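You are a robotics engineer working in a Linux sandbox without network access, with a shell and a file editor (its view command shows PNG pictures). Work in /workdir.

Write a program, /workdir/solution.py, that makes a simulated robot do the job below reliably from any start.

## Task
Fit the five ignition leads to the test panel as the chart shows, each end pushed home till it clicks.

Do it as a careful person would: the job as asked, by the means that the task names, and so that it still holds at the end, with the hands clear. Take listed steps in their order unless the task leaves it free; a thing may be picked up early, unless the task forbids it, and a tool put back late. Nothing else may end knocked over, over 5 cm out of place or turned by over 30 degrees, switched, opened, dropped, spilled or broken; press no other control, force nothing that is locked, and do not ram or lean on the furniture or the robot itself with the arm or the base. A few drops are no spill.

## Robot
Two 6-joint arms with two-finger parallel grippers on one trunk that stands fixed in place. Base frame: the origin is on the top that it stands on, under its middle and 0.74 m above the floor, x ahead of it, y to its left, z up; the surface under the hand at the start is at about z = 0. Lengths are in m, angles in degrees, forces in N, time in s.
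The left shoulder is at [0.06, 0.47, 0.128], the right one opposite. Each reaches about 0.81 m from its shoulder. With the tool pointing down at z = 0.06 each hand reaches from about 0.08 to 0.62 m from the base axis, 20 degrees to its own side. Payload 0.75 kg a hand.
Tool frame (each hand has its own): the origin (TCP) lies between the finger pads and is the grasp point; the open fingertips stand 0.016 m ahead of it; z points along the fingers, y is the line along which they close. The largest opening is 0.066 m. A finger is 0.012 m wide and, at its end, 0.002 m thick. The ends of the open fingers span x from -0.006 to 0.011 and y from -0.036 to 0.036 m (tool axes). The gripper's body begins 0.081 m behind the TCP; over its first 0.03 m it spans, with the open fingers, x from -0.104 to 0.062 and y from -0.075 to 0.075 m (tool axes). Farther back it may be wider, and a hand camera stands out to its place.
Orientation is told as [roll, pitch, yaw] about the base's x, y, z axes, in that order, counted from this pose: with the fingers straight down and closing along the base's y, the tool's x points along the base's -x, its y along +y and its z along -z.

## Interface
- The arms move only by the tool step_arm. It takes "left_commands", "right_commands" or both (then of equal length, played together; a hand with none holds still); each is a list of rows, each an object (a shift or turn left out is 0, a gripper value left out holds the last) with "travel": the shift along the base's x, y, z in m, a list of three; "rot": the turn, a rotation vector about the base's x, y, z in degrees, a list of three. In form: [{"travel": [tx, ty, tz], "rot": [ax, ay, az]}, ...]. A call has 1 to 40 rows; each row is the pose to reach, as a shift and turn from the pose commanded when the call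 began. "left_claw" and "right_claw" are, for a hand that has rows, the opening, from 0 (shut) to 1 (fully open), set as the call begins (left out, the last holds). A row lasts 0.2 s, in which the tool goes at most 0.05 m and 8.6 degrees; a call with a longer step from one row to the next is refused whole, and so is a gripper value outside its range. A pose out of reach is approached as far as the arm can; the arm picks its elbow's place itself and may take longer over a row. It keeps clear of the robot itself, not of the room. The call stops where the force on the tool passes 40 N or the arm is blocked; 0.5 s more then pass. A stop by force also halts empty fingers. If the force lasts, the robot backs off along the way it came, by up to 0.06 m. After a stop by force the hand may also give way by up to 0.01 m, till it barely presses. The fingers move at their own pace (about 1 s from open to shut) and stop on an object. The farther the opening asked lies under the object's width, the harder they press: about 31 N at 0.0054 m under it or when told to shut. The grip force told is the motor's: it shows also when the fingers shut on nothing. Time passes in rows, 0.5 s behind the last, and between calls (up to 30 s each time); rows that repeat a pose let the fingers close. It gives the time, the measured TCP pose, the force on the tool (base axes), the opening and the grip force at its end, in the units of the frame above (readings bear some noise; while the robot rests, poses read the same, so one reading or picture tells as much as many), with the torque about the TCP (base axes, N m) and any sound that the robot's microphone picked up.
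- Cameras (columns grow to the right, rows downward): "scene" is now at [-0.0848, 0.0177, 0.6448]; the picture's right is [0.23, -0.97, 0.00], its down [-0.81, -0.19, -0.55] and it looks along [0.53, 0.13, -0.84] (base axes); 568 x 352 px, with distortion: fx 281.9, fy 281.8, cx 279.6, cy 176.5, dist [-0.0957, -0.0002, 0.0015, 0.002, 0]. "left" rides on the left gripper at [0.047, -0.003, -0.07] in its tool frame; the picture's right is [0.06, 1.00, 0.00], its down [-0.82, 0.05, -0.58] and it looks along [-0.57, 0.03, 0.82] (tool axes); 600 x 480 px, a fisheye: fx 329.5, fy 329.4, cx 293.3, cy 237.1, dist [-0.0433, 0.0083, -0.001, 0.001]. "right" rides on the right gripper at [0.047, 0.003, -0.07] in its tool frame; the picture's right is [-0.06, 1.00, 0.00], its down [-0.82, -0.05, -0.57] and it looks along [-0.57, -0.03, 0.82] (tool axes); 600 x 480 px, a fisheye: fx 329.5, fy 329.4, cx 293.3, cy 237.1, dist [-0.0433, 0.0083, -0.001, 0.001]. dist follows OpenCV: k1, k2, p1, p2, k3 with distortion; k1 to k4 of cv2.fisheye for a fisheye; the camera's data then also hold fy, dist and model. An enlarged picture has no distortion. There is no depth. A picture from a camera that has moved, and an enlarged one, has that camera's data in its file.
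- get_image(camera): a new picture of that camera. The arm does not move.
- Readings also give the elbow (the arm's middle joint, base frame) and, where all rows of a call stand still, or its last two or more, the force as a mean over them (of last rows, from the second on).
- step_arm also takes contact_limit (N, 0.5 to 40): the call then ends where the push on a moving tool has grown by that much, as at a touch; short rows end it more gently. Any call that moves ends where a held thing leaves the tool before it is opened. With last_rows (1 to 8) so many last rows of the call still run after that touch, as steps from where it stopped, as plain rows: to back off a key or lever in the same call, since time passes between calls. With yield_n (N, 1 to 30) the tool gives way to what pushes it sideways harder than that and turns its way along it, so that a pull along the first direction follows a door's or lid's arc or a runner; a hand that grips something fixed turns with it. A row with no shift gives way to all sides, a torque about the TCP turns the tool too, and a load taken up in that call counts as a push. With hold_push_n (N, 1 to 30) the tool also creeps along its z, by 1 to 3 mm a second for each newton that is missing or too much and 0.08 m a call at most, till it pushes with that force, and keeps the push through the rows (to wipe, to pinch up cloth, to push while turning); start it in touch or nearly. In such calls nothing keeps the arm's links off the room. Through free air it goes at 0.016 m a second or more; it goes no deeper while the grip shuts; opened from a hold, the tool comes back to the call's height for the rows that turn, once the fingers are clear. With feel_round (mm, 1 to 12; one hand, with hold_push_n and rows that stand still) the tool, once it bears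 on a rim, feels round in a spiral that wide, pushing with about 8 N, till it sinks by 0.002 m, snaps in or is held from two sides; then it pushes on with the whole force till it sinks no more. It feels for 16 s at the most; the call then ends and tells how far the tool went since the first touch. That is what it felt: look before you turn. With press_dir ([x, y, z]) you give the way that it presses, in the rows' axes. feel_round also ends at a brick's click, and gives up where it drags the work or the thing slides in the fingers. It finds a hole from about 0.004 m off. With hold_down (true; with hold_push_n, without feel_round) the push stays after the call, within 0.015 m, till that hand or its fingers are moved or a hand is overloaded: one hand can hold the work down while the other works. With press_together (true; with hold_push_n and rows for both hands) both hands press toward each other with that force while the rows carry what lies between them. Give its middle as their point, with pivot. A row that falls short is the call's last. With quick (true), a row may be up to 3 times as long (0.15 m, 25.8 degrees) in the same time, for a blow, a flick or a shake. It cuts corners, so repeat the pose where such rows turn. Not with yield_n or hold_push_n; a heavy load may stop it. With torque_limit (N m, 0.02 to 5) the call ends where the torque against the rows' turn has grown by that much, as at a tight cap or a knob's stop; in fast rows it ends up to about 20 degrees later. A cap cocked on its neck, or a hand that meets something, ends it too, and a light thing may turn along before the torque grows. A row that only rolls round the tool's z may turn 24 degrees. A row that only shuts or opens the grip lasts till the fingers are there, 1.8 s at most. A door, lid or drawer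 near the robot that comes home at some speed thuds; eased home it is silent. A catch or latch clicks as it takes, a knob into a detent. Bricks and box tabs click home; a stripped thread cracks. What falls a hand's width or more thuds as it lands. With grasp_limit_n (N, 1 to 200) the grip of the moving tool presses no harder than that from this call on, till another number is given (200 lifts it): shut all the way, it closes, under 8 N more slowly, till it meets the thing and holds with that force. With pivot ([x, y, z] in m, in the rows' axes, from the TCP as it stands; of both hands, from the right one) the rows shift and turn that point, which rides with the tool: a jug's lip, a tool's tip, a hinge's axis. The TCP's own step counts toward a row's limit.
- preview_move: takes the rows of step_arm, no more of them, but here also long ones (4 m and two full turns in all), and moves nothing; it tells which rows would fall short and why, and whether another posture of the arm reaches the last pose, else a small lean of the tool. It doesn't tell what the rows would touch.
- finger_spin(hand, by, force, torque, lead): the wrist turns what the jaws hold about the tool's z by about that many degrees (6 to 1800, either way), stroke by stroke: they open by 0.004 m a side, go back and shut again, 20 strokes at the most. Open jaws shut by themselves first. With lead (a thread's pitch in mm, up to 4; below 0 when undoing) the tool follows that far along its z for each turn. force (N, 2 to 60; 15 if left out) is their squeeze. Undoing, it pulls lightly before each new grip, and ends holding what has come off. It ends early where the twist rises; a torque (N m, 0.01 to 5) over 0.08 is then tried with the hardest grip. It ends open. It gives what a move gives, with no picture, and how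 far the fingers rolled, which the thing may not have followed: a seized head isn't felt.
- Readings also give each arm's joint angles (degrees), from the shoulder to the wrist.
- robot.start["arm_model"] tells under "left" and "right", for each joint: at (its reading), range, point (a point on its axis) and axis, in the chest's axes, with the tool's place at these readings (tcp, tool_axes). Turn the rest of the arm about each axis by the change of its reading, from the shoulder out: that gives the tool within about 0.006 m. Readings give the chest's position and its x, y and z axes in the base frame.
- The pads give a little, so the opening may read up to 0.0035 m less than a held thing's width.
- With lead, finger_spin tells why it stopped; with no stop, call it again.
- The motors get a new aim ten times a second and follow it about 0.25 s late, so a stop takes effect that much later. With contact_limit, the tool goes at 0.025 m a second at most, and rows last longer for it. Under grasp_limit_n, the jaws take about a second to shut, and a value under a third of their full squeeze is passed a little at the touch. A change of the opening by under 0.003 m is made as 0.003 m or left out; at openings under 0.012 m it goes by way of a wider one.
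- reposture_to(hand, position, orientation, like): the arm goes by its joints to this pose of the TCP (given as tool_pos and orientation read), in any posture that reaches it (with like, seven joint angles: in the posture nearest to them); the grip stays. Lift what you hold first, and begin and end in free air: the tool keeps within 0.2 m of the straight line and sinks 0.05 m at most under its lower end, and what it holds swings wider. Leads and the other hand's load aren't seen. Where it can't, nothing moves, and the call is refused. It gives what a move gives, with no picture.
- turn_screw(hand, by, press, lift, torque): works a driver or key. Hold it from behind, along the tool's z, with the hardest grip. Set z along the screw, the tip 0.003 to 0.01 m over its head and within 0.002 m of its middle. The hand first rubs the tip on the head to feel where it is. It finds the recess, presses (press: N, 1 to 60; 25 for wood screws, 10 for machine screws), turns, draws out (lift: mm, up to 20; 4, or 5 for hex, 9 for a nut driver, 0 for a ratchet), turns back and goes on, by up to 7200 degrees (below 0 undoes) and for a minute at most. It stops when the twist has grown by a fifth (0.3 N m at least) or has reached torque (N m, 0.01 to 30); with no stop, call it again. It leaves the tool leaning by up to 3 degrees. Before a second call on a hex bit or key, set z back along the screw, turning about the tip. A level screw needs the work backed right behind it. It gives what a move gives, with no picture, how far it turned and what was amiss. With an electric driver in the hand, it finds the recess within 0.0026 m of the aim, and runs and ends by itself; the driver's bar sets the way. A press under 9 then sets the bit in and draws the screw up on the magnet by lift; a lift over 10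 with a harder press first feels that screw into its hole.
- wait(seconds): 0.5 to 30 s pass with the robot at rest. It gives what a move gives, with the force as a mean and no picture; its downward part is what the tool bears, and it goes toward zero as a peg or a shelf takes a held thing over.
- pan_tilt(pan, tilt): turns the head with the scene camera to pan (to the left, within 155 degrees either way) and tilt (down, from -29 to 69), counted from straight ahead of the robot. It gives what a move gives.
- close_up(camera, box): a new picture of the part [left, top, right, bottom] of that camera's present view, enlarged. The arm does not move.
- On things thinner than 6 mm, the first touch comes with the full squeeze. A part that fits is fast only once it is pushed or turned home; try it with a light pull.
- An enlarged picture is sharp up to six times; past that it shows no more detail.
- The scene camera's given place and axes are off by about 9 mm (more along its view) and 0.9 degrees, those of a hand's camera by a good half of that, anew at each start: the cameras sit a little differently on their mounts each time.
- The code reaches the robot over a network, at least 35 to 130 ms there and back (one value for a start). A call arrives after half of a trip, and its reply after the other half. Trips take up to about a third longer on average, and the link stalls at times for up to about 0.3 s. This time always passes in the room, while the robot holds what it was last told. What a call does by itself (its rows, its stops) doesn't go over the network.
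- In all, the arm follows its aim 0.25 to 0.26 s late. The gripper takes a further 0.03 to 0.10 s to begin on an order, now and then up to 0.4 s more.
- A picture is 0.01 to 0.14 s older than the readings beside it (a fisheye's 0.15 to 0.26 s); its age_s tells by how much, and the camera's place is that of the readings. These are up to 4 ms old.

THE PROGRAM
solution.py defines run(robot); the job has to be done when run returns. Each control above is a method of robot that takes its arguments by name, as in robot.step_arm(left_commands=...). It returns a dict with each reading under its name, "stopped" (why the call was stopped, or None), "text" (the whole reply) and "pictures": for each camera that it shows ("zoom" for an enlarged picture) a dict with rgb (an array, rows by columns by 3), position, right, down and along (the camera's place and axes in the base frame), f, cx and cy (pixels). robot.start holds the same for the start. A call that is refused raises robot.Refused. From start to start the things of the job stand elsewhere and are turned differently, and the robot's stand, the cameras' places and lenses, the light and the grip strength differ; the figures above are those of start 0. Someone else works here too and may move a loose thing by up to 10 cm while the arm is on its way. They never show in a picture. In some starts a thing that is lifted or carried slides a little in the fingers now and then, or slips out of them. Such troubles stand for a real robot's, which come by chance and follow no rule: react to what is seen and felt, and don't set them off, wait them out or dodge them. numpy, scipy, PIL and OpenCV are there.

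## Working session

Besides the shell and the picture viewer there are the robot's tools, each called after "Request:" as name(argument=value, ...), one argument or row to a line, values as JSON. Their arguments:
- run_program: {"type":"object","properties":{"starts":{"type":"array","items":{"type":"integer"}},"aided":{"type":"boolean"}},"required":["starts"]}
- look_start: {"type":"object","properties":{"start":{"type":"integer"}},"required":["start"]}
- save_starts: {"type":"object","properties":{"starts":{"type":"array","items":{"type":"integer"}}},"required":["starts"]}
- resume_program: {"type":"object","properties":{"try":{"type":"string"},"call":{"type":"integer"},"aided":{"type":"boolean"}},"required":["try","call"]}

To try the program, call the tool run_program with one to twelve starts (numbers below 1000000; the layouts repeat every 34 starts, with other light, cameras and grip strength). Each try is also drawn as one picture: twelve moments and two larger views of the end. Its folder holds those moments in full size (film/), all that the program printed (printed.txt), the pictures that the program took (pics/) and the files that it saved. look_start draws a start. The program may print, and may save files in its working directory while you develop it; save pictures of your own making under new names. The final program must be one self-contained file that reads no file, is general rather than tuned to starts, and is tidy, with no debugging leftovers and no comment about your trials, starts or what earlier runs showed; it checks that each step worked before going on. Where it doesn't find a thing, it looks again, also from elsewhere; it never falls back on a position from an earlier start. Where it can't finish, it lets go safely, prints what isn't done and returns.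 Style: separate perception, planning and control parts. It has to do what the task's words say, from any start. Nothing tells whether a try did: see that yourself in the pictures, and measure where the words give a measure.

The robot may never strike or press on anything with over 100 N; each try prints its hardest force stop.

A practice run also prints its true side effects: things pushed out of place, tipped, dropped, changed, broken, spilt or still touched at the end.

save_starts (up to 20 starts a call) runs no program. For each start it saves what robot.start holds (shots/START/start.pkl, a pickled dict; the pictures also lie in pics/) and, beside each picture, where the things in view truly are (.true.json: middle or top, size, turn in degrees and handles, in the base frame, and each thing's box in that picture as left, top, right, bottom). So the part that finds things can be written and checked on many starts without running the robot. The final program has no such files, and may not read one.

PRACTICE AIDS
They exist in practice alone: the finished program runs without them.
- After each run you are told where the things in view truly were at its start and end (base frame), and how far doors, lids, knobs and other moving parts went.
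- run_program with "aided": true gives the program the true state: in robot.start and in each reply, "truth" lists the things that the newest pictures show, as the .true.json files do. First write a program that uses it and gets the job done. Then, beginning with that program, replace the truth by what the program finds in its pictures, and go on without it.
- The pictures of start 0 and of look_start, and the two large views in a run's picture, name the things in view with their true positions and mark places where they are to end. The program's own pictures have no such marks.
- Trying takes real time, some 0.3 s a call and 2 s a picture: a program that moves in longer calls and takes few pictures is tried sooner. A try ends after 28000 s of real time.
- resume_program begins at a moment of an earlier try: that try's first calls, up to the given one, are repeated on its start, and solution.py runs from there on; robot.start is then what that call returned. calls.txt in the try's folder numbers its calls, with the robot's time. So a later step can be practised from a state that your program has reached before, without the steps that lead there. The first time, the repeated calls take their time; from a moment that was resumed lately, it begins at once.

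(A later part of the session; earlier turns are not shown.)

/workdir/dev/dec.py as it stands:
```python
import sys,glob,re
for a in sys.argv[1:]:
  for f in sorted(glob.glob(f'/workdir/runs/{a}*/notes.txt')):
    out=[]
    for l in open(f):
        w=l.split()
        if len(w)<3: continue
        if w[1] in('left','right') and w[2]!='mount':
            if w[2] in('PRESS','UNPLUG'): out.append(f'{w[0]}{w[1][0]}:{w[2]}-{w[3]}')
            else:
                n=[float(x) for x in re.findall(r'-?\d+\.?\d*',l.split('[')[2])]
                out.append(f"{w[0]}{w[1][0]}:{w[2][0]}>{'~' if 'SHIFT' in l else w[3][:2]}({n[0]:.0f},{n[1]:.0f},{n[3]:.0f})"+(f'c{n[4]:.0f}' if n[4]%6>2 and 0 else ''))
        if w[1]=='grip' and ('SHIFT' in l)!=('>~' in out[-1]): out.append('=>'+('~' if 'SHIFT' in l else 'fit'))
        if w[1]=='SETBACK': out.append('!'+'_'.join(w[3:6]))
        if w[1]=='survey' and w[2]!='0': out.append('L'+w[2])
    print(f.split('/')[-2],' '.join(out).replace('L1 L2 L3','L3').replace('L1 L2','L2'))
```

Request:
run_program(
  starts=[228,262,296,154,188,163,185,165,172,156,167,182],
)

```text
start 228: the program ran to its end; ended at 602 s after 345 calls; force stops 0; side effects: none; picture: runs/034_start228/film.png
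truly, at the start (base frame, m): orange plug lead middle [0.105, 0.22, 0.003]; orange tower plug middle [0.217, 0.169, 0.008], turned -124.0 degrees; spark plug boot middle [0.193, 0.134, 0.009], turned -124.0 degrees; orange plug lead middle [0.242, 0.212, 0.007]; orange tower plug middle [0.339, 0.271, 0.008], turned -53.0 degrees; spark plug boot middle [0.364, 0.237, 0.009], turned -53.0 degrees; orange plug lead middle [0.344, 0.201, 0.008]; orange tower plug middle [0.435, 0.274, 0.008], turned -57.0 degrees; spark plug boot middle [0.458, 0.238, 0.009], turned -58.0 degrees; orange plug lead middle [0.309, -0.364, 0.003]; orange tower plug middle [0.417, -0.422, 0.008], turned -128.0 degrees; spark plug boot middle [0.391, -0.455, 0.009], turned -128.0 degrees; grey coil lead middle [0.106, -0.25, 0.003]; grey tower plug middle [0.224, -0.275, 0.008], turned -112.0 degrees; grey tower plug middle [0.208, -0.314, 0.008], turned -112.0 degrees
truly, at the end (base frame, m): orange plug lead middle [0.22, -0.067, 0.079]; orange tower plug middle [0.324, -0.135, 0.107], turned -92.0 degrees; spark plug boot middle [0.328, 0.001, 0.062], turned -90.0 degrees; orange plug lead middle [0.224, -0.038, 0.043]; orange tower plug middle [0.324, -0.114, 0.049], turned -92.0 degrees; spark plug boot middle [0.328, 0.043, 0.062], turned -89.0 degrees; orange plug lead middle [0.225, -0.007, 0.064]; orange tower plug middle [0.324, -0.095, 0.088], turned -92.0 degrees; spark plug boot middle [0.328, 0.085, 0.062], turned -89.0 degrees; orange plug lead middle [0.217, -0.094, 0.045]; orange tower plug middle [0.323, -0.154, 0.067], turned -91.0 degrees; spark plug boot middle [0.328, -0.041, 0.062], turned -90.0 degrees; grey coil lead middle [0.213, -0.165, 0.055]; grey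 tower plug middle [0.324, -0.213, 0.07], turned -90.0 degrees; grey tower plug middle [0.324, -0.125, 0.078], turned -89.0 degrees; short shaft middle [0.27, -0.767, 0.046], turned -90.0 degrees
All five leads are fitted.
real 688 s, in calls 631 s, cpu 44 s

start 262: the program ran to its end; ended at 639 s after 351 calls; force stops 0; side effects: none; picture: runs/034_start262/film.png
truly, at the start (base frame, m): orange plug lead middle [0.105, 0.22, 0.003]; orange tower plug middle [0.217, 0.169, 0.008], turned -124.0 degrees; spark plug boot middle [0.193, 0.134, 0.009], turned -124.0 degrees; orange plug lead middle [0.242, 0.212, 0.007]; orange tower plug middle [0.339, 0.271, 0.008], turned -53.0 degrees; spark plug boot middle [0.364, 0.237, 0.009], turned -53.0 degrees; orange plug lead middle [0.344, 0.201, 0.008]; orange tower plug middle [0.435, 0.274, 0.008], turned -57.0 degrees; spark plug boot middle [0.458, 0.238, 0.009], turned -58.0 degrees; orange plug lead middle [0.309, -0.364, 0.003]; orange tower plug middle [0.417, -0.422, 0.008], turned -128.0 degrees; spark plug boot middle [0.391, -0.455, 0.009], turned -128.0 degrees; grey coil lead middle [0.106, -0.25, 0.003]; grey tower plug middle [0.224, -0.275, 0.008], turned -112.0 degrees; grey tower plug middle [0.208, -0.314, 0.008], turned -112.0 degrees
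truly, at the end (base frame, m): orange plug lead middle [0.22, -0.067, 0.079]; orange tower plug middle [0.324, -0.135, 0.107], turned -90.0 degrees; spark plug boot middle [0.328, 0.001, 0.062], turned -89.0 degrees; orange plug lead middle [0.224, -0.038, 0.044]; orange tower plug middle [0.324, -0.114, 0.049], turned -90.0 degrees; spark plug boot middle [0.328, 0.043, 0.062], turned -89.0 degrees; orange plug lead middle [0.225, -0.007, 0.064]; orange tower plug middle [0.324, -0.095, 0.088], turned -93.0 degrees; spark plug boot middle [0.327, 0.085, 0.062], turned -89.0 degrees; orange plug lead middle [0.216, -0.095, 0.046]; orange tower plug middle [0.323, -0.154, 0.067], turned -91.0 degrees; spark plug boot middle [0.326, -0.041, 0.062], turned -89.0 degrees; grey coil lead middle [0.213, -0.165, 0.054]; grey tower plug middle [0.324, -0.213, 0.07], turned -90.0 degrees; grey tower plug middle [0.324, -0.125, 0.078], turned -89.0 degrees; short shaft middle [0.27, -0.767, 0.046], turned -90.0 degrees
All five leads are fitted.
real 725 s, in calls 671 s, cpu 41 s

start 296: the program ran to its end; ended at 576 s after 332 calls; force stops 0; side effects: none; picture: runs/034_start296/film.png
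truly, at the start (base frame, m): orange plug lead middle [0.105, 0.22, 0.003]; orange tower plug middle [0.217, 0.169, 0.008], turned -124.0 degrees; spark plug boot middle [0.193, 0.134, 0.009], turned -124.0 degrees; orange plug lead middle [0.242, 0.212, 0.007]; orange tower plug middle [0.339, 0.271, 0.008], turned -53.0 degrees; spark plug boot middle [0.364, 0.237, 0.009], turned -53.0 degrees; orange plug lead middle [0.344, 0.201, 0.008]; orange tower plug middle [0.435, 0.274, 0.008], turned -57.0 degrees; spark plug boot middle [0.458, 0.238, 0.009], turned -58.0 degrees; orange plug lead middle [0.309, -0.364, 0.003]; orange tower plug middle [0.417, -0.422, 0.008], turned -128.0 degrees; spark plug boot middle [0.391, -0.455, 0.009], turned -128.0 degrees; grey coil lead middle [0.106, -0.25, 0.003]; grey tower plug middle [0.224, -0.275, 0.008], turned -112.0 degrees; grey tower plug middle [0.208, -0.314, 0.008], turned -112.0 degrees
truly, at the end (base frame, m): orange plug lead middle [0.22, -0.067, 0.079]; orange tower plug middle [0.324, -0.135, 0.107], turned -93.0 degrees; spark plug boot middle [0.328, 0.001, 0.062], turned -90.0 degrees; orange plug lead middle [0.224, -0.038, 0.04]; orange tower plug middle [0.323, -0.114, 0.049], turned -91.0 degrees; spark plug boot middle [0.328, 0.043, 0.062], turned -89.0 degrees; orange plug lead middle [0.225, -0.007, 0.064]; orange tower plug middle [0.324, -0.095, 0.088], turned -92.0 degrees; spark plug boot middle [0.328, 0.085, 0.062], turned -89.0 degrees; orange plug lead middle [0.217, -0.094, 0.045]; orange tower plug middle [0.324, -0.154, 0.067], turned -91.0 degrees; spark plug boot middle [0.328, -0.041, 0.062], turned -90.0 degrees; grey coil lead middle [0.214, -0.165, 0.054]; grey tower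 plug middle [0.324, -0.213, 0.07], turned -91.0 degrees; grey tower plug middle [0.324, -0.125, 0.078], turned -89.0 degrees; short shaft middle [0.27, -0.767, 0.046], turned -90.0 degrees
All five leads are fitted.
real 663 s, in calls 609 s, cpu 41 s

start 154: the program ran to its end; ended at 1292 s after 738 calls; force stops 0; side effects: none; picture: runs/034_start154/film.png
truly, at the start (base frame, m): orange plug lead middle [0.219, 0.092, 0.003]; orange tower plug middle [0.324, 0.155, 0.008], turned -69.0 degrees; spark plug boot middle [0.34, 0.116, 0.009], turned -69.0 degrees; orange plug lead middle [0.392, 0.325, 0.005]; orange tower plug middle [0.494, 0.397, 0.008], turned -66.0 degrees; spark plug boot middle [0.517, 0.334, 0.009], turned -75.0 degrees; orange plug lead middle [0.392, 0.278, 0.005]; orange tower plug middle [0.513, 0.275, 0.008], turned -104.0 degrees; spark plug boot middle [0.51, 0.239, 0.009], turned -97.0 degrees; orange plug lead middle [0.214, -0.316, 0.003]; orange tower plug middle [0.336, -0.329, 0.008], turned -106.0 degrees; spark plug boot middle [0.325, -0.369, 0.009], turned -106.0 degrees; grey coil lead middle [0.338, -0.255, 0.003]; grey tower plug middle [0.454, -0.221, 0.008], turned -84.0 degrees; grey tower plug middle [0.459, -0.263, 0.008], turned -84.0 degrees
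truly, at the end (base frame, m): orange plug lead middle [0.273, 0.015, 0.04]; orange tower plug middle [0.374, -0.064, 0.049], turned -92.0 degrees; spark plug boot middle [0.378, 0.093, 0.062], turned -89.0 degrees; orange plug lead middle [0.282, -0.013, 0.09]; orange tower plug middle [0.373, -0.085, 0.107], turned 88.0 degrees; spark plug boot middle [0.378, 0.051, 0.062], turned 90.0 degrees; orange plug lead middle [0.284, 0.014, 0.072]; orange tower plug middle [0.374, -0.046, 0.088], turned 90.0 degrees; spark plug boot middle [0.377, 0.135, 0.062], turned 92.0 degrees; orange plug lead middle [0.267, -0.043, 0.042]; orange tower plug middle [0.374, -0.104, 0.067], turned -91.0 degrees; spark plug boot middle [0.378, 0.009, 0.062], turned -90.0 degrees; grey coil lead middle [0.264, -0.114, 0.054]; grey tower plug middle [0.374, -0.163, 0.07], turned -90.0 degrees; grey tower plug middle [0.374, -0.075, 0.078], turned -89.0 degrees; short shaft middle [0.32, -0.717, 0.046], turned -90.0 degrees
Setback at socket yellow: the fingers have not caught the plug alone
All five leads are fitted.
real 1533 s, in calls 1430 s, cpu 92 s

start 188: the program ran to its end; ended at 1152 s after 616 calls; force stops 1, the hardest at 40 N; side effects: none; picture: runs/034_start188/film.png
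truly, at the start (base frame, m): orange plug lead middle [0.219, 0.092, 0.003]; orange tower plug middle [0.324, 0.155, 0.008], turned -69.0 degrees; spark plug boot middle [0.34, 0.116, 0.009], turned -69.0 degrees; orange plug lead middle [0.392, 0.326, 0.005]; orange tower plug middle [0.494, 0.398, 0.008], turned -66.0 degrees; spark plug boot middle [0.517, 0.334, 0.009], turned -75.0 degrees; orange plug lead middle [0.392, 0.278, 0.005]; orange tower plug middle [0.512, 0.276, 0.008], turned -104.0 degrees; spark plug boot middle [0.509, 0.239, 0.009], turned -97.0 degrees; orange plug lead middle [0.214, -0.316, 0.003]; orange tower plug middle [0.336, -0.329, 0.008], turned -106.0 degrees; spark plug boot middle [0.325, -0.369, 0.009], turned -106.0 degrees; grey coil lead middle [0.338, -0.255, 0.003]; grey tower plug middle [0.454, -0.221, 0.008], turned -84.0 degrees; grey tower plug middle [0.459, -0.263, 0.008], turned -84.0 degrees
truly, at the end (base frame, m): orange plug lead middle [0.273, 0.015, 0.042]; orange tower plug middle [0.374, -0.064, 0.049], turned -92.0 degrees; spark plug boot middle [0.378, 0.093, 0.062], turned -89.0 degrees; orange plug lead middle [0.259, -0.019, 0.075]; orange tower plug middle [0.373, -0.085, 0.107], turned 88.0 degrees; spark plug boot middle [0.377, 0.051, 0.062], turned 90.0 degrees; orange plug lead middle [0.272, 0.056, 0.049]; orange tower plug middle [0.374, -0.045, 0.088], turned 88.0 degrees; spark plug boot middle [0.377, 0.135, 0.062], turned 90.0 degrees; orange plug lead middle [0.266, -0.044, 0.046]; orange tower plug middle [0.373, -0.104, 0.067], turned -91.0 degrees; spark plug boot middle [0.377, 0.009, 0.062], turned -89.0 degrees; grey coil lead middle [0.264, -0.114, 0.055]; grey tower plug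 middle [0.374, -0.163, 0.07], turned -90.0 degrees; grey tower plug middle [0.374, -0.075, 0.078], turned -90.0 degrees; short shaft middle [0.32, -0.717, 0.046], turned -90.0 degrees
Setback at socket 3: the plug is no longer where it was seen
Setback at socket 3: the fingers have not caught the plug alone
Letting go where the hand is: the left arm was stopped in row 9 (left hand): the force on the tool passed its limit at 40 N (the readings are from after the stop); the commanded pose is now the measured one
All five leads are fitted.
real 1448 s, in calls 1339 s, cpu 97 s

start 163: the program ran to its end; ended at 608 s after 340 calls; force stops 0; side effects: none; picture: runs/034_start163/film.png
truly, at the start (base frame, m): orange plug lead middle [0.332, 0.318, 0.006]; orange tower plug middle [0.453, 0.289, 0.007], turned -113.0 degrees; spark plug boot middle [0.427, 0.239, 0.011], turned -120.0 degrees; orange plug lead middle [0.333, 0.305, 0.01]; orange tower plug middle [0.394, 0.407, 0.014], turned 154.0 degrees; spark plug boot middle [0.442, 0.35, 0.009], turned 108.0 degrees; orange plug lead middle [0.393, 0.429, 0.003]; orange tower plug middle [0.495, 0.497, 0.008], turned -66.0 degrees; spark plug boot middle [0.512, 0.459, 0.009], turned -66.0 degrees; orange plug lead middle [0.18, -0.245, 0.003]; orange tower plug middle [0.294, -0.291, 0.008], turned -122.0 degrees; spark plug boot middle [0.271, -0.327, 0.009], turned -122.0 degrees; grey coil lead middle [0.389, -0.253, 0.003]; grey tower plug middle [0.496, -0.197, 0.008], turned -73.0 degrees; grey tower plug middle [0.509, -0.237, 0.008], turned -73.0 degrees; short shaft middle [0.32, -0.667, 0.046], turned -90.0 degrees
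truly, at the end (base frame, m): orange plug lead middle [0.28, 0.091, 0.053]; orange tower plug middle [0.374, 0.005, 0.088], turned -92.0 degrees; spark plug boot middle [0.377, 0.185, 0.062], turned -89.0 degrees; orange plug lead middle [0.263, 0.069, 0.042]; orange tower plug middle [0.374, -0.014, 0.049], turned 89.0 degrees; spark plug boot middle [0.378, 0.143, 0.062], turned 90.0 degrees; orange plug lead middle [0.27, 0.032, 0.075]; orange tower plug middle [0.374, -0.036, 0.107], turned -91.0 degrees; spark plug boot middle [0.377, 0.101, 0.062], turned -89.0 degrees; orange plug lead middle [0.266, 0.005, 0.049]; orange tower plug middle [0.374, -0.054, 0.067], turned -91.0 degrees; spark plug boot middle [0.376, 0.059, 0.062], turned -89.0 degrees; grey coil lead middle [0.263, -0.066, 0.055]; grey tower plug middle [0.374, -0.113, 0.07], turned -90.0 degrees; grey tower plug middle [0.374, -0.025, 0.078], turned -89.0 degrees; short shaft middle [0.32, -0.667, 0.046], turned -90.0 degrees
All five leads are fitted.
real 700 s, in calls 643 s, cpu 47 s

start 185: the program ran to its end; ended at 636 s after 346 calls; force stops 0; side effects: none; picture: runs/034_start185/film.png
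truly, at the start (base frame, m): orange plug lead middle [0.24, 0.258, 0.003]; orange tower plug middle [0.362, 0.245, 0.008], turned -106.0 degrees; spark plug boot middle [0.35, 0.204, 0.009], turned -106.0 degrees; orange plug lead middle [0.348, 0.378, 0.006]; orange tower plug middle [0.44, 0.305, 0.008], turned -135.0 degrees; spark plug boot middle [0.456, 0.324, 0.009], turned -110.0 degrees; orange plug lead middle [0.454, 0.423, 0.003]; orange tower plug middle [0.572, 0.457, 0.008], turned -83.0 degrees; spark plug boot middle [0.578, 0.415, 0.009], turned -85.0 degrees; orange plug lead middle [0.41, -0.219, 0.003]; orange tower plug middle [0.532, -0.231, 0.008], turned -105.0 degrees; spark plug boot middle [0.521, -0.271, 0.009], turned -105.0 degrees; grey coil lead middle [0.297, -0.048, 0.003]; grey tower plug middle [0.41, -0.089, 0.008], turned -120.0 degrees; grey tower plug middle [0.389, -0.125, 0.008], turned -120.0 degrees
truly, at the end (base frame, m): orange plug lead middle [0.325, 0.066, 0.034]; orange tower plug middle [0.424, -0.014, 0.049], turned -91.0 degrees; spark plug boot middle [0.428, 0.143, 0.062], turned -90.0 degrees; orange plug lead middle [0.328, 0.091, 0.054]; orange tower plug middle [0.423, 0.005, 0.088], turned -92.0 degrees; spark plug boot middle [0.427, 0.185, 0.062], turned -89.0 degrees; orange plug lead middle [0.32, 0.033, 0.075]; orange tower plug middle [0.424, -0.036, 0.107], turned -91.0 degrees; spark plug boot middle [0.428, 0.101, 0.062], turned -90.0 degrees; orange plug lead middle [0.316, 0.006, 0.049]; orange tower plug middle [0.424, -0.054, 0.067], turned -91.0 degrees; spark plug boot middle [0.428, 0.059, 0.062], turned -89.0 degrees; grey coil lead middle [0.314, -0.064, 0.055]; grey tower plug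 middle [0.424, -0.113, 0.07], turned -90.0 degrees; grey tower plug middle [0.424, -0.025, 0.078], turned -90.0 degrees; ball bearing middle [0.245, -0.635, 0.007], turned -90.0 degrees
All five leads are fitted.
real 713 s, in calls 660 s, cpu 43 s

start 165: the program ran to its end; ended at 711 s after 402 calls; force stops 0; side effects: none; picture: runs/034_start165/film.png
truly, at the start (base frame, m): orange plug lead middle [0.234, 0.24, 0.007]; orange tower plug middle [0.349, 0.201, 0.007], turned -118.0 degrees; spark plug boot middle [0.332, 0.164, 0.008], turned -118.0 degrees; orange plug lead middle [0.104, 0.292, 0.005]; orange tower plug middle [0.227, 0.282, 0.008], turned -104.0 degrees; spark plug boot middle [0.215, 0.243, 0.009], turned -103.0 degrees; orange plug lead middle [0.251, 0.306, 0.004]; orange tower plug middle [0.365, 0.317, 0.008], turned -80.0 degrees; spark plug boot middle [0.372, 0.276, 0.009], turned -80.0 degrees; orange plug lead middle [0.274, -0.446, 0.003]; orange tower plug middle [0.383, -0.389, 0.008], turned -72.0 degrees; spark plug boot middle [0.396, -0.429, 0.009], turned -72.0 degrees; grey coil lead middle [0.238, -0.227, 0.003]; grey tower plug middle [0.351, -0.272, 0.008], turned -121.0 degrees; grey tower plug middle [0.329, -0.307, 0.008], turned -121.0 degrees
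truly, at the end (base frame, m): orange plug lead middle [0.228, -0.007, 0.06]; orange tower plug middle [0.324, -0.095, 0.088], turned -93.0 degrees; spark plug boot middle [0.328, 0.085, 0.062], turned -89.0 degrees; orange plug lead middle [0.223, -0.035, 0.041]; orange tower plug middle [0.324, -0.114, 0.049], turned -91.0 degrees; spark plug boot middle [0.327, 0.043, 0.062], turned -89.0 degrees; orange plug lead middle [0.22, -0.068, 0.082]; orange tower plug middle [0.323, -0.135, 0.107], turned -91.0 degrees; spark plug boot middle [0.328, 0.001, 0.062], turned -89.0 degrees; orange plug lead middle [0.217, -0.095, 0.046]; orange tower plug middle [0.324, -0.154, 0.067], turned -91.0 degrees; spark plug boot middle [0.328, -0.041, 0.062], turned -89.0 degrees; grey coil lead middle [0.214, -0.165, 0.054]; grey tower plug middle [0.324, -0.213, 0.07], turned -90.0 degrees; grey tower plug middle [0.324, -0.125, 0.078], turned -89.0 degrees; short shaft middle [0.27, -0.767, 0.046], turned -90.0 degrees
All five leads are fitted.
real 795 s, in calls 735 s, cpu 49 s

start 172: the program ran to its end; ended at 746 s after 423 calls; force stops 0; side effects: none; picture: runs/034_start172/film.png
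truly, at the start (base frame, m): orange plug lead middle [0.225, 0.312, 0.005]; orange tower plug middle [0.349, 0.297, 0.008], turned -108.0 degrees; spark plug boot middle [0.321, 0.23, 0.014], turned -120.0 degrees; orange plug lead middle [0.346, 0.253, 0.003]; orange tower plug middle [0.464, 0.28, 0.008], turned -90.0 degrees; spark plug boot middle [0.47, 0.244, 0.009], turned -84.0 degrees; orange plug lead middle [0.341, 0.338, 0.006]; orange tower plug middle [0.452, 0.387, 0.008], turned -72.0 degrees; spark plug boot middle [0.465, 0.347, 0.009], turned -72.0 degrees; orange plug lead middle [0.398, -0.182, 0.014]; orange tower plug middle [0.514, -0.213, 0.008], turned -114.0 degrees; spark plug boot middle [0.497, -0.251, 0.009], turned -113.0 degrees; grey coil lead middle [0.263, -0.267, 0.003]; grey tower plug middle [0.367, -0.205, 0.008], turned -69.0 degrees; grey tower plug middle [0.382, -0.244, 0.008], turned -69.0 degrees
truly, at the end (base frame, m): orange plug lead middle [0.279, 0.093, 0.056]; orange tower plug middle [0.374, 0.005, 0.088], turned -91.0 degrees; spark plug boot middle [0.378, 0.185, 0.062], turned -89.0 degrees; orange plug lead middle [0.269, 0.031, 0.076]; orange tower plug middle [0.374, -0.035, 0.107], turned -91.0 degrees; spark plug boot middle [0.376, 0.101, 0.062], turned -90.0 degrees; orange plug lead middle [0.272, 0.064, 0.041]; orange tower plug middle [0.373, -0.014, 0.049], turned -92.0 degrees; spark plug boot middle [0.377, 0.143, 0.062], turned -89.0 degrees; orange plug lead middle [0.271, 0.005, 0.054]; orange tower plug middle [0.374, -0.054, 0.067], turned -91.0 degrees; spark plug boot middle [0.378, 0.059, 0.062], turned -89.0 degrees; grey coil lead middle [0.263, -0.066, 0.055]; grey tower plug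 middle [0.374, -0.113, 0.07], turned -91.0 degrees; grey tower plug middle [0.374, -0.025, 0.078], turned -89.0 degrees; short shaft middle [0.32, -0.667, 0.046], turned -90.0 degrees
All five leads are fitted.
real 816 s, in calls 736 s, cpu 62 s

start 156: the program ran to its end; ended at 1452 s after 811 calls; force stops 0; side effects: none; picture: runs/034_start156/film.png
truly, at the start (base frame, m): orange plug lead middle [0.273, 0.276, 0.003]; orange tower plug middle [0.394, 0.299, 0.008], turned -89.0 degrees; spark plug boot middle [0.395, 0.257, 0.009], turned -89.0 degrees; orange plug lead middle [0.447, 0.472, 0.007]; orange tower plug middle [0.546, 0.41, 0.008], turned -127.0 degrees; spark plug boot middle [0.522, 0.376, 0.009], turned -126.0 degrees; orange plug lead middle [0.351, 0.41, 0.003]; orange tower plug middle [0.44, 0.495, 0.008], turned -56.0 degrees; spark plug boot middle [0.463, 0.46, 0.009], turned -56.0 degrees; orange plug lead middle [0.325, -0.257, 0.003]; orange tower plug middle [0.445, -0.231, 0.008], turned -87.0 degrees; spark plug boot middle [0.447, -0.273, 0.009], turned -87.0 degrees; grey coil lead middle [0.34, -0.104, 0.003]; grey tower plug middle [0.456, -0.136, 0.008], turned -115.0 degrees; grey tower plug middle [0.438, -0.174, 0.008], turned -115.0 degrees; short shaft middle [0.37, -0.617, 0.046], turned -90.0 degrees
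truly, at the end (base frame, m): orange plug lead middle [0.323, 0.117, 0.043]; orange tower plug middle [0.423, 0.036, 0.049], turned -92.0 degrees; spark plug boot middle [0.428, 0.193, 0.062], turned -89.0 degrees; orange plug lead middle [0.342, 0.338, 0.028]; orange tower plug middle [0.467, 0.438, 0.008], turned -64.0 degrees; spark plug boot middle [0.427, 0.235, 0.062], turned -89.0 degrees; orange plug lead middle [0.371, 0.154, 0.05]; orange tower plug middle [0.424, 0.055, 0.088], turned -92.0 degrees; spark plug boot middle [0.424, 0.079, 0.009], turned 37.0 degrees; orange plug lead middle [0.316, 0.056, 0.049]; orange tower plug middle [0.424, -0.004, 0.067], turned -91.0 degrees; spark plug boot middle [0.427, 0.108, 0.062], turned -88.0 degrees; grey coil lead middle [0.313, -0.016, 0.057]; grey tower plug middle [0.423, -0.063, 0.07], turned -91.0 degrees; grey tower plug middle [0.424, 0.025, 0.078], turned -90.0 degrees; short shaft middle [0.37, -0.617, 0.046], turned -90.0 degrees
Not done: no plug is home in 3, yellow.
real 1580 s, in calls 1438 s, cpu 129 s

start 167: the program ran to its end; ended at 619 s after 338 calls; force stops 0; side effects: none; picture: runs/034_start167/film.png
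truly, at the start (base frame, m): orange plug lead middle [0.444, 0.334, 0.01]; orange tower plug middle [0.567, 0.35, 0.008], turned -113.0 degrees; spark plug boot middle [0.55, 0.311, 0.009], turned -114.0 degrees; orange plug lead middle [0.361, 0.315, 0.003]; orange tower plug middle [0.449, 0.401, 0.008], turned -55.0 degrees; spark plug boot middle [0.473, 0.366, 0.009], turned -55.0 degrees; orange plug lead middle [0.387, 0.589, 0.003]; orange tower plug middle [0.509, 0.576, 0.008], turned -106.0 degrees; spark plug boot middle [0.498, 0.536, 0.009], turned -106.0 degrees; orange plug lead middle [0.436, -0.218, 0.003]; orange tower plug middle [0.54, -0.152, 0.008], turned -67.0 degrees; spark plug boot middle [0.556, -0.191, 0.009], turned -67.0 degrees; grey coil lead middle [0.278, -0.103, 0.003]; grey tower plug middle [0.395, -0.137, 0.008], turned -116.0 degrees; grey tower plug middle [0.376, -0.175, 0.008], turned -116.0 degrees; short shaft middle [0.37, -0.617, 0.046], turned -90.0 degrees
truly, at the end (base frame, m): orange plug lead middle [0.329, 0.139, 0.047]; orange tower plug middle [0.423, 0.055, 0.088], turned -92.0 degrees; spark plug boot middle [0.428, 0.235, 0.062], turned -89.0 degrees; orange plug lead middle [0.323, 0.116, 0.042]; orange tower plug middle [0.424, 0.036, 0.049], turned -91.0 degrees; spark plug boot middle [0.428, 0.193, 0.062], turned -89.0 degrees; orange plug lead middle [0.32, 0.08, 0.07]; orange tower plug middle [0.424, 0.014, 0.107], turned -90.0 degrees; spark plug boot middle [0.427, 0.151, 0.062], turned -90.0 degrees; orange plug lead middle [0.316, 0.055, 0.049]; orange tower plug middle [0.423, -0.004, 0.067], turned -91.0 degrees; spark plug boot middle [0.428, 0.109, 0.062], turned -89.0 degrees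; grey coil lead middle [0.313, -0.014, 0.055]; grey tower plug middle [0.423, -0.063, 0.07], turned -91.0 degrees; grey tower plug middle [0.424, 0.025, 0.078], turned -90.0 degrees; ball bearing middle [0.245, -0.585, 0.007], turned -90.0 degrees
All five leads are fitted.
real 700 s, in calls 636 s, cpu 51 s

start 182: the program ran to its end; ended at 746 s after 407 calls; force stops 0; side effects: none; picture: runs/034_start182/film.png
truly, at the start (base frame, m): orange plug lead middle [0.344, 0.196, 0.003]; orange tower plug middle [0.467, 0.223, 0.008], turned -96.0 degrees; spark plug boot middle [0.462, 0.181, 0.009], turned -96.0 degrees; orange plug lead middle [0.136, 0.277, 0.005]; orange tower plug middle [0.26, 0.287, 0.008], turned -95.0 degrees; spark plug boot middle [0.252, 0.232, 0.009], turned -101.0 degrees; orange plug lead middle [0.235, 0.229, 0.003]; orange tower plug middle [0.35, 0.271, 0.008], turned -81.0 degrees; spark plug boot middle [0.358, 0.229, 0.009], turned -80.0 degrees; orange plug lead middle [0.281, -0.4, 0.009]; orange tower plug middle [0.38, -0.474, 0.008], turned 61.0 degrees; spark plug boot middle [0.392, -0.447, 0.008], turned 56.0 degrees; grey coil lead middle [0.294, -0.338, 0.003]; grey tower plug middle [0.407, -0.299, 0.008], turned -80.0 degrees; grey tower plug middle [0.412, -0.321, 0.008], turned -73.0 degrees
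truly, at the end (base frame, m): orange plug lead middle [0.229, -0.006, 0.059]; orange tower plug middle [0.324, -0.095, 0.088], turned -92.0 degrees; spark plug boot middle [0.328, 0.085, 0.062], turned -89.0 degrees; orange plug lead middle [0.223, -0.035, 0.042]; orange tower plug middle [0.324, -0.114, 0.049], turned -91.0 degrees; spark plug boot middle [0.328, 0.043, 0.062], turned -89.0 degrees; orange plug lead middle [0.22, -0.066, 0.081]; orange tower plug middle [0.324, -0.135, 0.107], turned -92.0 degrees; spark plug boot middle [0.328, 0.001, 0.062], turned -90.0 degrees; orange plug lead middle [0.208, -0.099, 0.051]; orange tower plug middle [0.324, -0.154, 0.067], turned 90.0 degrees; spark plug boot middle [0.327, -0.041, 0.062], turned 91.0 degrees; grey coil lead middle [0.212, -0.167, 0.058]; grey tower plug middle [0.323, -0.213, 0.07], turned -91.0 degrees; grey tower plug middle [0.324, -0.125, 0.078], turned -89.0 degrees; short shaft middle [0.27, -0.767, 0.046], turned -90.0 degrees
All five leads are fitted.
real 834 s, in calls 767 s, cpu 54 s
```

```bash
cd /workdir && python dev/dec.py 034_start156 | head -80; wc -l src/*.py
```

```text
034_start156 [33]l:b>2(-1,234,1) [61]l:o>bl(-26,287,32) [88]r:o>gr(39,-256,1) [115]r:b>4(-44,-217,-42) [151]r:g>co(50,-172,-27) [177]r:g>mi(-28,-202,-29) [205]l:b>1(120,337,-37) L1 [237]l:o>wh(-131,372,76) [263]l:o>~(-90,274,75) L3 [295]l:o>~(-75,336,57) L3 [325]l:o>~(4,340,20) L3 [355]l:o>~(32,303,0) L3 [385]l:o>~(47,376,19) L3 [415]l:o>~(63,407,21) L3 [445]l:o>~(62,418,23) L3 [475]l:o>~(66,416,22) L3 [505]l:o>~(59,454,33) L3 [535]l:o>~(63,428,25) L3 [565]l:o>ye(63,453,32) L3 [606]l:UNPLUG-yellow L3 [645]l:o>~(-16,444,54) L3 [677]l:o>~(52,401,19) L3 [707]l:o>~(59,412,20) L3 [737]l:o>~(60,392,12) L3 [767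]l:o>~(59,394,13) L3 [797]l:o>~(61,411,18)
   153 src/a_geometry.py
   117 src/b_parts.py
    75 src/bb_kinematics.py
   244 src/c_panel.py
   434 src/d_leads.py
   409 src/f_planning.py
   250 src/g_control.py
   262 src/h_look.py
   405 src/i_task.py
  2349 total
```

```bash
cd /workdir && cat src/i_task.py
```

```text
# ======================================================================================
# The job
# ======================================================================================


def note(*words):  # DEV
    print(*words)  # DEV


@dataclass
class End:
    """A plug that is to be fitted; partner is the socket that holds the lead's other end already, if any."""
    hand: str
    kind: str
    socket: str
    partner: str


@dataclass
class Candidate:
    """A lying plug that may serve as an end, and what speaks against fitting it and against laying it elsewhere."""
    end: End
    plug: Plug
    costs: np.ndarray
    rest: Rest
    sure: bool = True


@dataclass
class Choice:
    """Which arm takes a plug and how, whether it only lays the plug elsewhere, and what speaks against that."""
    candidate: Candidate
    arm: Arm
    grip: Grip
    shifting: bool
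    cost: float


class Job:
    CRUISE = 0.15
    STANDS_OUT = 4.5 * MM
    HOPELESS = 8.5     # the cost of a second end beyond which its lead is better begun anew
    TRIES, LOOKS, PRESSES = 18, 4, 4
    TOWS = 0.38, 0.5, 0.33, 0.45     # how far out a lead is laid each time that it is begun anew
    AIMS = (0, 0), (0, 0), (0, 1.5), (0, -1.5), (1.5, 0), (-1.5, 0)

    def __init__(self, robot):
        self.arms = {hand: Arm(robot, hand) for hand in SIDES}
        self.lookout = Lookout(robot, self.arms)
        self.room = None
        self.missed = []     # the plugs that were tried since the last one was fitted, and how
        self.restarts = dict.fromkeys(SOCKETS, 0)
        self.short = {}      # by how much the plugs that have not clicked stand out of their sockets

    # ---- deciding

    def leads_to_fit(self):
        """The open ends of each lead that is not yet fitted, with the half-fitted leads first."""
        plugged = {} if self.room is None else self.room.plugged
        leads = [[End(hand, kind, socket, other if other in plugged else None)
                  for (kind, socket), (_, other) in (ends, ends[::-1]) if socket not in plugged]
                 for hand, ends in CHART]
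        return sorted(filter(None, leads), key=len)

    def clearest_survey(self, end):
        """Look at the bench, and from elsewhere too as long as it is in doubt which plugs belong together."""
        half_fitted = [lead[0].partner for lead in self.leads_to_fit() if lead[0].partner]
        surveys = []
        for look in range(self.LOOKS):
            survey = self.lookout.survey(self.arms[end.hand], half_fitted, look)
            if survey.sure(end.partner) if end.partner else survey.complete and not survey.single:
                return survey
            surveys.append(survey)
        if end.partner:
            return max(surveys, key=lambda survey: survey.margins[end.partner])
        return max(surveys, key=lambda survey: 3 * len(survey.leads) + len(survey.single))

    def candidates(self, ends):
        """The plugs that may serve as one of these ends.

        A twisted lead is kept for an outermost socket, beside which its other end can hang within reach.
        """
        first, survey = ends[0], self.clearest_survey(ends[0])
        if first.partner:
            return [self.second_end(first, survey)] if first.partner in survey.free else []
        cable = CABLE_OF[first.kind]
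        leads = [lead for lead in survey.leads if CABLE_OF[lead.ends[0].kind] == cable]
        under = self.lookout.undermost(leads)
        found = [self.first_end(ends, plug, None, 2.0) for plug in survey.single if CABLE_OF[plug.kind] == cable]
        for lead in leads:
            others = [np.vstack(other.parts) for other in leads if other is not lead]
            swept = sum(self.room.swept(lead, first.socket, points) for points in others)
            twist = lead.twisted * (-9 if first.socket in OUTERMOST else 4)
            tangle = (10 if lead in under else twist) + 5 * np.sqrt(swept)
            found += [self.first_end(ends, plug, mate, tangle) for plug, mate in (lead.ends, lead.ends[::-1])]
        return found

    def first_end(self, ends, plug, mate, tangle):
        """Leads are taken from the proper hand's side: first those before the panel, and such as drag no other along.

        A lead is begun at the end that leaves the other trailing outward, clear of the fitted leads.
        If it lies badly for that, it is towed outward by the trailing end.
        """
        room, side = self.room, SIDES[ends[0].hand]
        end = next(end for end in ends if end.kind == plug.kind)
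        both = [plug] if mate is None else [plug, mate]
        outward = [room.outward(each.middle, side) for each in both]
        cost = tangle + 8 * abs(min(outward)) + 20 * (max(outward) < -0.05) + 6 * (not any(map(room.in_front, both)))
        covered = any(room.under_leads(each, 25 * MM) for each in both)
        inner = mate is None or side * (mate.middle - plug.middle) @ (np.cross(Z_AXIS, plug.axis) + 0.7 * Y_AXIS) > 0
        if not inner if plug.kind == "grey" else end is not ends[0]:
            reach = max(outward) + 0.25 if covered or mate is None else min(max(outward) + 0.13, 0.42)
            return Candidate(end, plug, cost + np.array([14, 4]), Rest(reach))
        socket = room.outward(room.seated(end.kind, end.socket).tip, side)
        cramped = covered or mate is not None and outward[1] < socket + 30 * MM
        costs = [8, 9] if cramped else [0, 6] if inner else [4.8, 9]
        return Candidate(end, plug, cost + np.array(costs), Rest(tether=mate and mate.rear))

    def second_end(self, end, survey):
        plug = survey.free[end.partner]
        cost = self.HOPELESS * (survey.doubtful(end.partner) or self.room.under_leads(plug, 10 * MM, but=end.partner))
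        return Candidate(end, plug, cost + np.array([0, 5]), self.tethered(end), survey.sure(end.partner))

    def tethered(self, end):
        return Rest(tether=self.room.seated(PLUG_FOR[end.partner], end.partner).rear)

    def handicap(self, candidate, arm, shifting):
        """What speaks against a way of dealing with a plug, apart from the grip; more if it has been tried before."""
        repeats = sum(2 + 2 * (way == (arm, shifting)) for plug, way in self.missed if same_place(candidate.plug, plug))
        return candidate.costs[shifting] + shifting * len(self.missed) + 3 * (arm.hand != candidate.end.hand) + repeats

    def choose(self, candidates, arms, sight, caution):
        """The best grip on one of these plugs, for fitting it or else for laying it elsewhere; or None.

        Caution is the cost of a grip that, as far as the sight shows, would catch another lead as well.
        """
        choices = []
        options = sorted(itertools.product(candidates, arms, (0, 1)), key=lambda option: self.handicap(*option))
        for candidate, arm, shifting in options:
            handicap = self.handicap(candidate, arm, shifting)
            if any(choice.cost < handicap for choice in choices):
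                break
            kind, socket = candidate.plug.kind, candidate.end.socket
            ways = shifting_holds(kind) if shifting else [fitting_holds(self.room, arm.model, arm.side, kind, socket)]
            for holds in ways:
                grip = plan_grip(self.room, arm.model, candidate.plug, holds)
                if grip is not None:
                    grip = place_fingers(grip, sight)
                    cost = handicap + grip.cost + caution * grip.crowding
                    choices.append(Choice(candidate, arm, grip, shifting, cost))
        return min(choices, key=lambda choice: choice.cost, default=None)

    # ---- handling

    def approach(self, choice):
        """Hover over the plug, and choose anew by what is seen from there, until the hand is where the grip begins."""
        arm = choice.arm
        self.lookout.clear_view(but=arm)
        arm.travel(self.room, choice.grip.hover, self.CRUISE, opening=38 * MM)
        for slack in (24 * MM, 6 * MM, 6 * MM):
            plug, finder = self.lookout.lying_plug(arm, choice.grip.plug, slack)
            choice = self.choose([replace(choice.candidate, plug=plug)], [arm], finder, caution=12)
            if choice is None:
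                raise Setback("the plug cannot be gripped where it lies")
            miss = arm.pose.to(choice.grip.hover)
            if norm(miss[:2]) < 10 * MM and abs(miss[2]) < 15 * MM and norm(miss[3:]) < 0.15:
                break
            arm.go(choice.grip.hover)
        note("  grip", choice.grip.pitch, choice.grip.roll, choice.grip.depth, np.array(choice.grip.gaps) * 1000, round(choice.grip.crowding, 2), round(choice.cost, 2), "SHIFT" * choice.shifting)  # DEV
        return choice

    def pick(self, arm, grip):
        """Take the plug and lift it. Anything else that the fingers catch is let go on the spot."""
        arm.go(grip.above, opening=grip.opening)
        if norm(arm.pose.to(grip.above)[:2]) > 2 * MM:
            arm.go(grip.above)
        arm.go(grip.pose.moved(-1.5 * MM * Z_AXIS), pace=8 * MM)
        note("  down", grip.pose.to(arm.pose)[:3] * 1000, arm.force)  # DEV
        arm.grip(0.0)
        note("  shut", arm.opening)  # DEV
        if grip.holds(arm.opening):
            arm.held = grip.held
        else:
            arm.grip(grip.opening + 4 * MM)
        arm.go(grip.above, pace=8 * MM)
        arm.go(grip.hover, pace=10 * MM)
        if arm.held is None or not grip.holds(arm.opening):
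            arm.held = None
            raise Setback("the fingers have not caught the plug alone")

    def planned_fit(self, arm, socket, *rolls):
        fit = plan_fit(self.room, arm.model, arm.side, arm.held, socket, *rolls)
        if fit is None:
            raise Setback("the plug cannot be fitted as it is held")
        return fit

    def fit(self, arm, socket):
        """Carry the held plug to its socket, push it home and let go of it."""
        seated = self.room.seated(arm.held.kind, socket)
        nose = seated.shape.nose
        fit = self.planned_fit(arm, socket)
        arm.travel(self.room, fit.drawn(nose + 40 * MM, 25 * MM), self.CRUISE, pace=30 * MM)
        for aside, above in self.AIMS:
            arm.go(fit.drawn(nose + 22 * MM))
            self.lookout.measure_hold(arm, at_socket=True)
            fit = self.planned_fit(arm, socket, (fit.roll - 5, fit.roll, fit.roll + 5))
            fit = replace(fit, pose=fit.drawn(0, above * MM).moved(aside * MM * fit.pose.R[:, 1]))
            note("  fit", socket, fit.roll, round(fit.cost, 2), aside, above)  # DEV
            insertion = Insertion(arm, fit, seated, arm.held)
            if insertion.enter():
                insertion.push_home()
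            if insertion.deep or not insertion.withdraw():
                self.note_fitted(insertion, socket)
                return self.leave(insertion)
        raise Setback(f"the plug does not go home in socket {socket}")

    def note_fitted(self, insertion, socket):
        self.room.plugged[socket], self.short[socket] = PLUG_FOR[socket], max(insertion.nose - insertion.depth, 2 * MM)
        if insertion.clicked:
            del self.short[socket]

    def note_empty(self, socket):
        del self.room.plugged[socket]
        self.short.pop(socket, None)

    def leave(self, insertion):
        """Let go of a plug that is in its socket."""
        arm = insertion.arm
        arm.relax()
        arm.held = None
        arm.grip(release_opening(insertion.held.kind))
        arm.go(arm.pose.moved(45 * MM * insertion.fit.up - 10 * MM * insertion.inward), pace=10 * MM)
        note("   off", arm.force)  # DEV

    def retakes(self, socket, arms):
        """For each of these arms that can take the plug in this socket, the work on it."""
        seated = self.room.seated(PLUG_FOR[socket], socket)
        insertions = []
        for arm in arms:
            holds = fitting_holds(self.room, arm.model, arm.side, seated.kind, socket)
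            if holds:
                held = usual_hold(seated.kind, min(holds, key=lambda hold: hold[3])[0])
                insertions.append(Insertion(arm, plan_fit(self.room, arm.model, arm.side, held, socket), seated, held))
        if not insertions:
            raise Setback(f"no hand can take the plug in socket {socket}")
        return insertions

    def retake(self, insertion, gap):
        """Grip a plug that stands out of its socket by this much."""
        arm, fit = insertion.arm, insertion.fit
        arm.travel(self.room, fit.drawn(gap + 10 * MM, 45 * MM), self.CRUISE, release_opening(insertion.held.kind) + MM)
        for up in (20 * MM, 0, 0):
            arm.go(fit.drawn(gap, up), pace=6 * MM)
        note("   at", *insertion.where())  # DEV
        arm.grip(0.0)

    def press(self, socket, number):
        """Take a plug anew that stands short of home, first with the arm that pushes harder there, and push on."""
        mouth = self.room.panel.apply(SOCKETS[socket])
        insertions = self.retakes(socket, sorted(self.arms.values(), key=lambda arm: arm.weakness(mouth)))
        insertion = insertions[number % len(insertions)]
        note(insertion.arm.hand, "PRESS", socket, insertion.fit.roll, self.short[socket])  # DEV
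        try:
            self.retake(insertion, self.short[socket])
            insertion.push_home()
            self.note_fitted(insertion, socket)
        finally:
            self.leave(insertion)

    def unplug(self, arm, socket, rest):
        """Pull a plug out of its socket and lay it down."""
        self.restarts[socket] += 1
        insertion, = self.retakes(socket, [arm])
        note(arm.hand, "UNPLUG", socket, insertion.fit.roll)  # DEV
        try:
            self.retake(insertion, self.short.get(socket, 0.0))
            if not insertion.withdraw():
                raise Setback(f"the plug does not come out of socket {socket}")
        except Setback:
            self.leave(insertion)
            raise
        self.note_empty(socket)
        arm.held, self.missed, self.lookout.untouched = insertion.held, [], []
        self.lay_aside(arm, rest)

    def put_down(self, arm, rest):
        """Let go of the held plug just over a free spot."""
        pose = plan_rest(self.room, arm.model, self.lookout.bench, arm.held, arm.side, rest)
        if pose is not None:
            arm.travel(self.room, pose.moved(40 * MM * Z_AXIS), min(arm.pose.p[2] + 0.06, self.CRUISE), pace=30 * MM)
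            arm.go(pose.moved(14 * MM * Z_AXIS), pace=8 * MM)

    def let_go(self, arm):
        arm.held = None
        arm.grip(30 * MM)
        if arm.pose.p[2] < HOVER:
            arm.go(arm.pose.moved(25 * MM * Z_AXIS), pace=12 * MM)

    def lay_aside(self, arm, rest):
        """Leave the hand empty, whatever it holds."""
        try:
            arm.relax()
            if arm.held is not None and arm.opening > 1.5 * MM:
                self.put_down(arm, rest)
        except Setback as setback:
            print(f"Letting go where the hand is: {setback}")
        self.let_go(arm)

    # ---- the whole

    def prepare(self):
        for arm in self.arms.values():
            arm.follow(line(arm.model, arm.angles, arm.model.posture(arm.parking)), opening=36 * MM)
        self.room = self.lookout.find_panel()
        for arm in self.arms.values():
            self.lookout.calibrate(arm)

    def attempt(self, ends):
        """One try at a lead: look, take a plug, and fit it or lay it where it can be taken better.

        A half-fitted lead whose free end cannot be told or taken is pulled out and towed into the open.
        """
        choice, first = self.choose(self.candidates(ends), self.arms.values(), self.lookout.bench, caution=1.5), ends[0]
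        hopeless = choice is None or choice.cost > self.HOPELESS
        if hopeless and first.partner and self.restarts[first.partner] < len(self.TOWS):
            return self.unplug(self.arms[first.hand], first.partner, Rest(self.TOWS[self.restarts[first.partner]]))
        if choice is None:
            raise Setback("no plug for it is seen that can be gripped")
        arm, candidate = choice.arm, choice.candidate
        note(arm.hand, candidate.plug.kind, candidate.end.socket, self.room.panel.local(candidate.plug.tip) * 1000, round(yaw_of(candidate.plug.axis)), "SHIFT" * choice.shifting, round(choice.cost, 1))  # DEV
        try:
            choice = self.approach(choice)
            self.pick(arm, choice.grip)
            if not choice.shifting:
                self.lookout.measure_hold(arm)
                self.fit(arm, candidate.end.socket)
        finally:
            if candidate.end.socket in self.room.plugged:
                self.missed = []
            else:
                self.missed.append((candidate.plug, (arm, choice.shifting)))
                self.lay_aside(arm, candidate.rest)
        if not self.missed and not candidate.sure:
            self.check_wiring(arm, first)

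    def check_wiring(self, arm, end):
        """Take a second end out again if it turns out to belong to another lead."""
        if self.lookout.runs_to_bench(arm, [end.socket, end.partner]):
            print(f"Sockets {end.partner} and {end.socket} seem to hold two different leads.")
            if self.restarts[end.socket] < len(self.TOWS):
                self.unplug(arm, end.socket, self.tethered(end))

    def review(self, ends):
        """Bring what is known of the fitted plugs, and of these ends, into line with what is seen."""
        sockets = {*self.room.plugged, *(end.socket for end in ends)}
        gaps = self.lookout.plug_gaps({socket: kind for socket, kind in PLUG_FOR.items() if socket in sockets})
        for socket, gap in gaps.items():
            if socket not in self.room.plugged or gap > self.STANDS_OUT:
                self.room.plugged[socket], self.short[socket] = PLUG_FOR[socket], gap
        for socket in [socket for socket in self.room.plugged if socket not in gaps]:
            print(f"The plug is no longer in socket {socket}.")
            self.note_empty(socket)

    def work(self):
        tries, presses = dict.fromkeys(SOCKETS, 0), dict.fromkeys(SOCKETS, 0)
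        while True:
            short = [socket for socket in self.short if presses[socket] < self.PRESSES]
            leads = [ends for ends in self.leads_to_fit() if tries[ends[0].socket] < self.TRIES]
            if not short and not leads:
                return
            socket = short[0] if short else leads[0][0].socket
            try:
                if short:
                    presses[socket] += 1
                    self.press(socket, presses[socket] - 1)
                else:
                    tries[socket] += 1
                    self.attempt(leads[0])
            except Setback as setback:
                print(f"Setback at socket {socket}: {setback}")
                note("SETBACK", setback)  # DEV
            self.review([] if short else leads[0])

    def finish(self):
        """Leave the hands open and clear, and tell what is not done."""
        for arm in self.arms.values():
            try:
                if arm.held is not None:
                    self.let_go(arm)
                if self.room is not None:
                    arm.park(self.room)
            except Setback as setback:
                print(f"The {arm.hand} arm stays where it is: {setback}")
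        left = [end.socket for lead in self.leads_to_fit() for end in lead] + list(self.short)
        print(f"Not done: no plug is home in {', '.join(left)}." if left else "All five leads are fitted.")


def run(robot):
    job = Job(robot)
    try:
        job.prepare()
        job.work()
    except (Setback, robot.Refused) as setback:
        print(f"Giving up: {setback}")
    job.finish()
```

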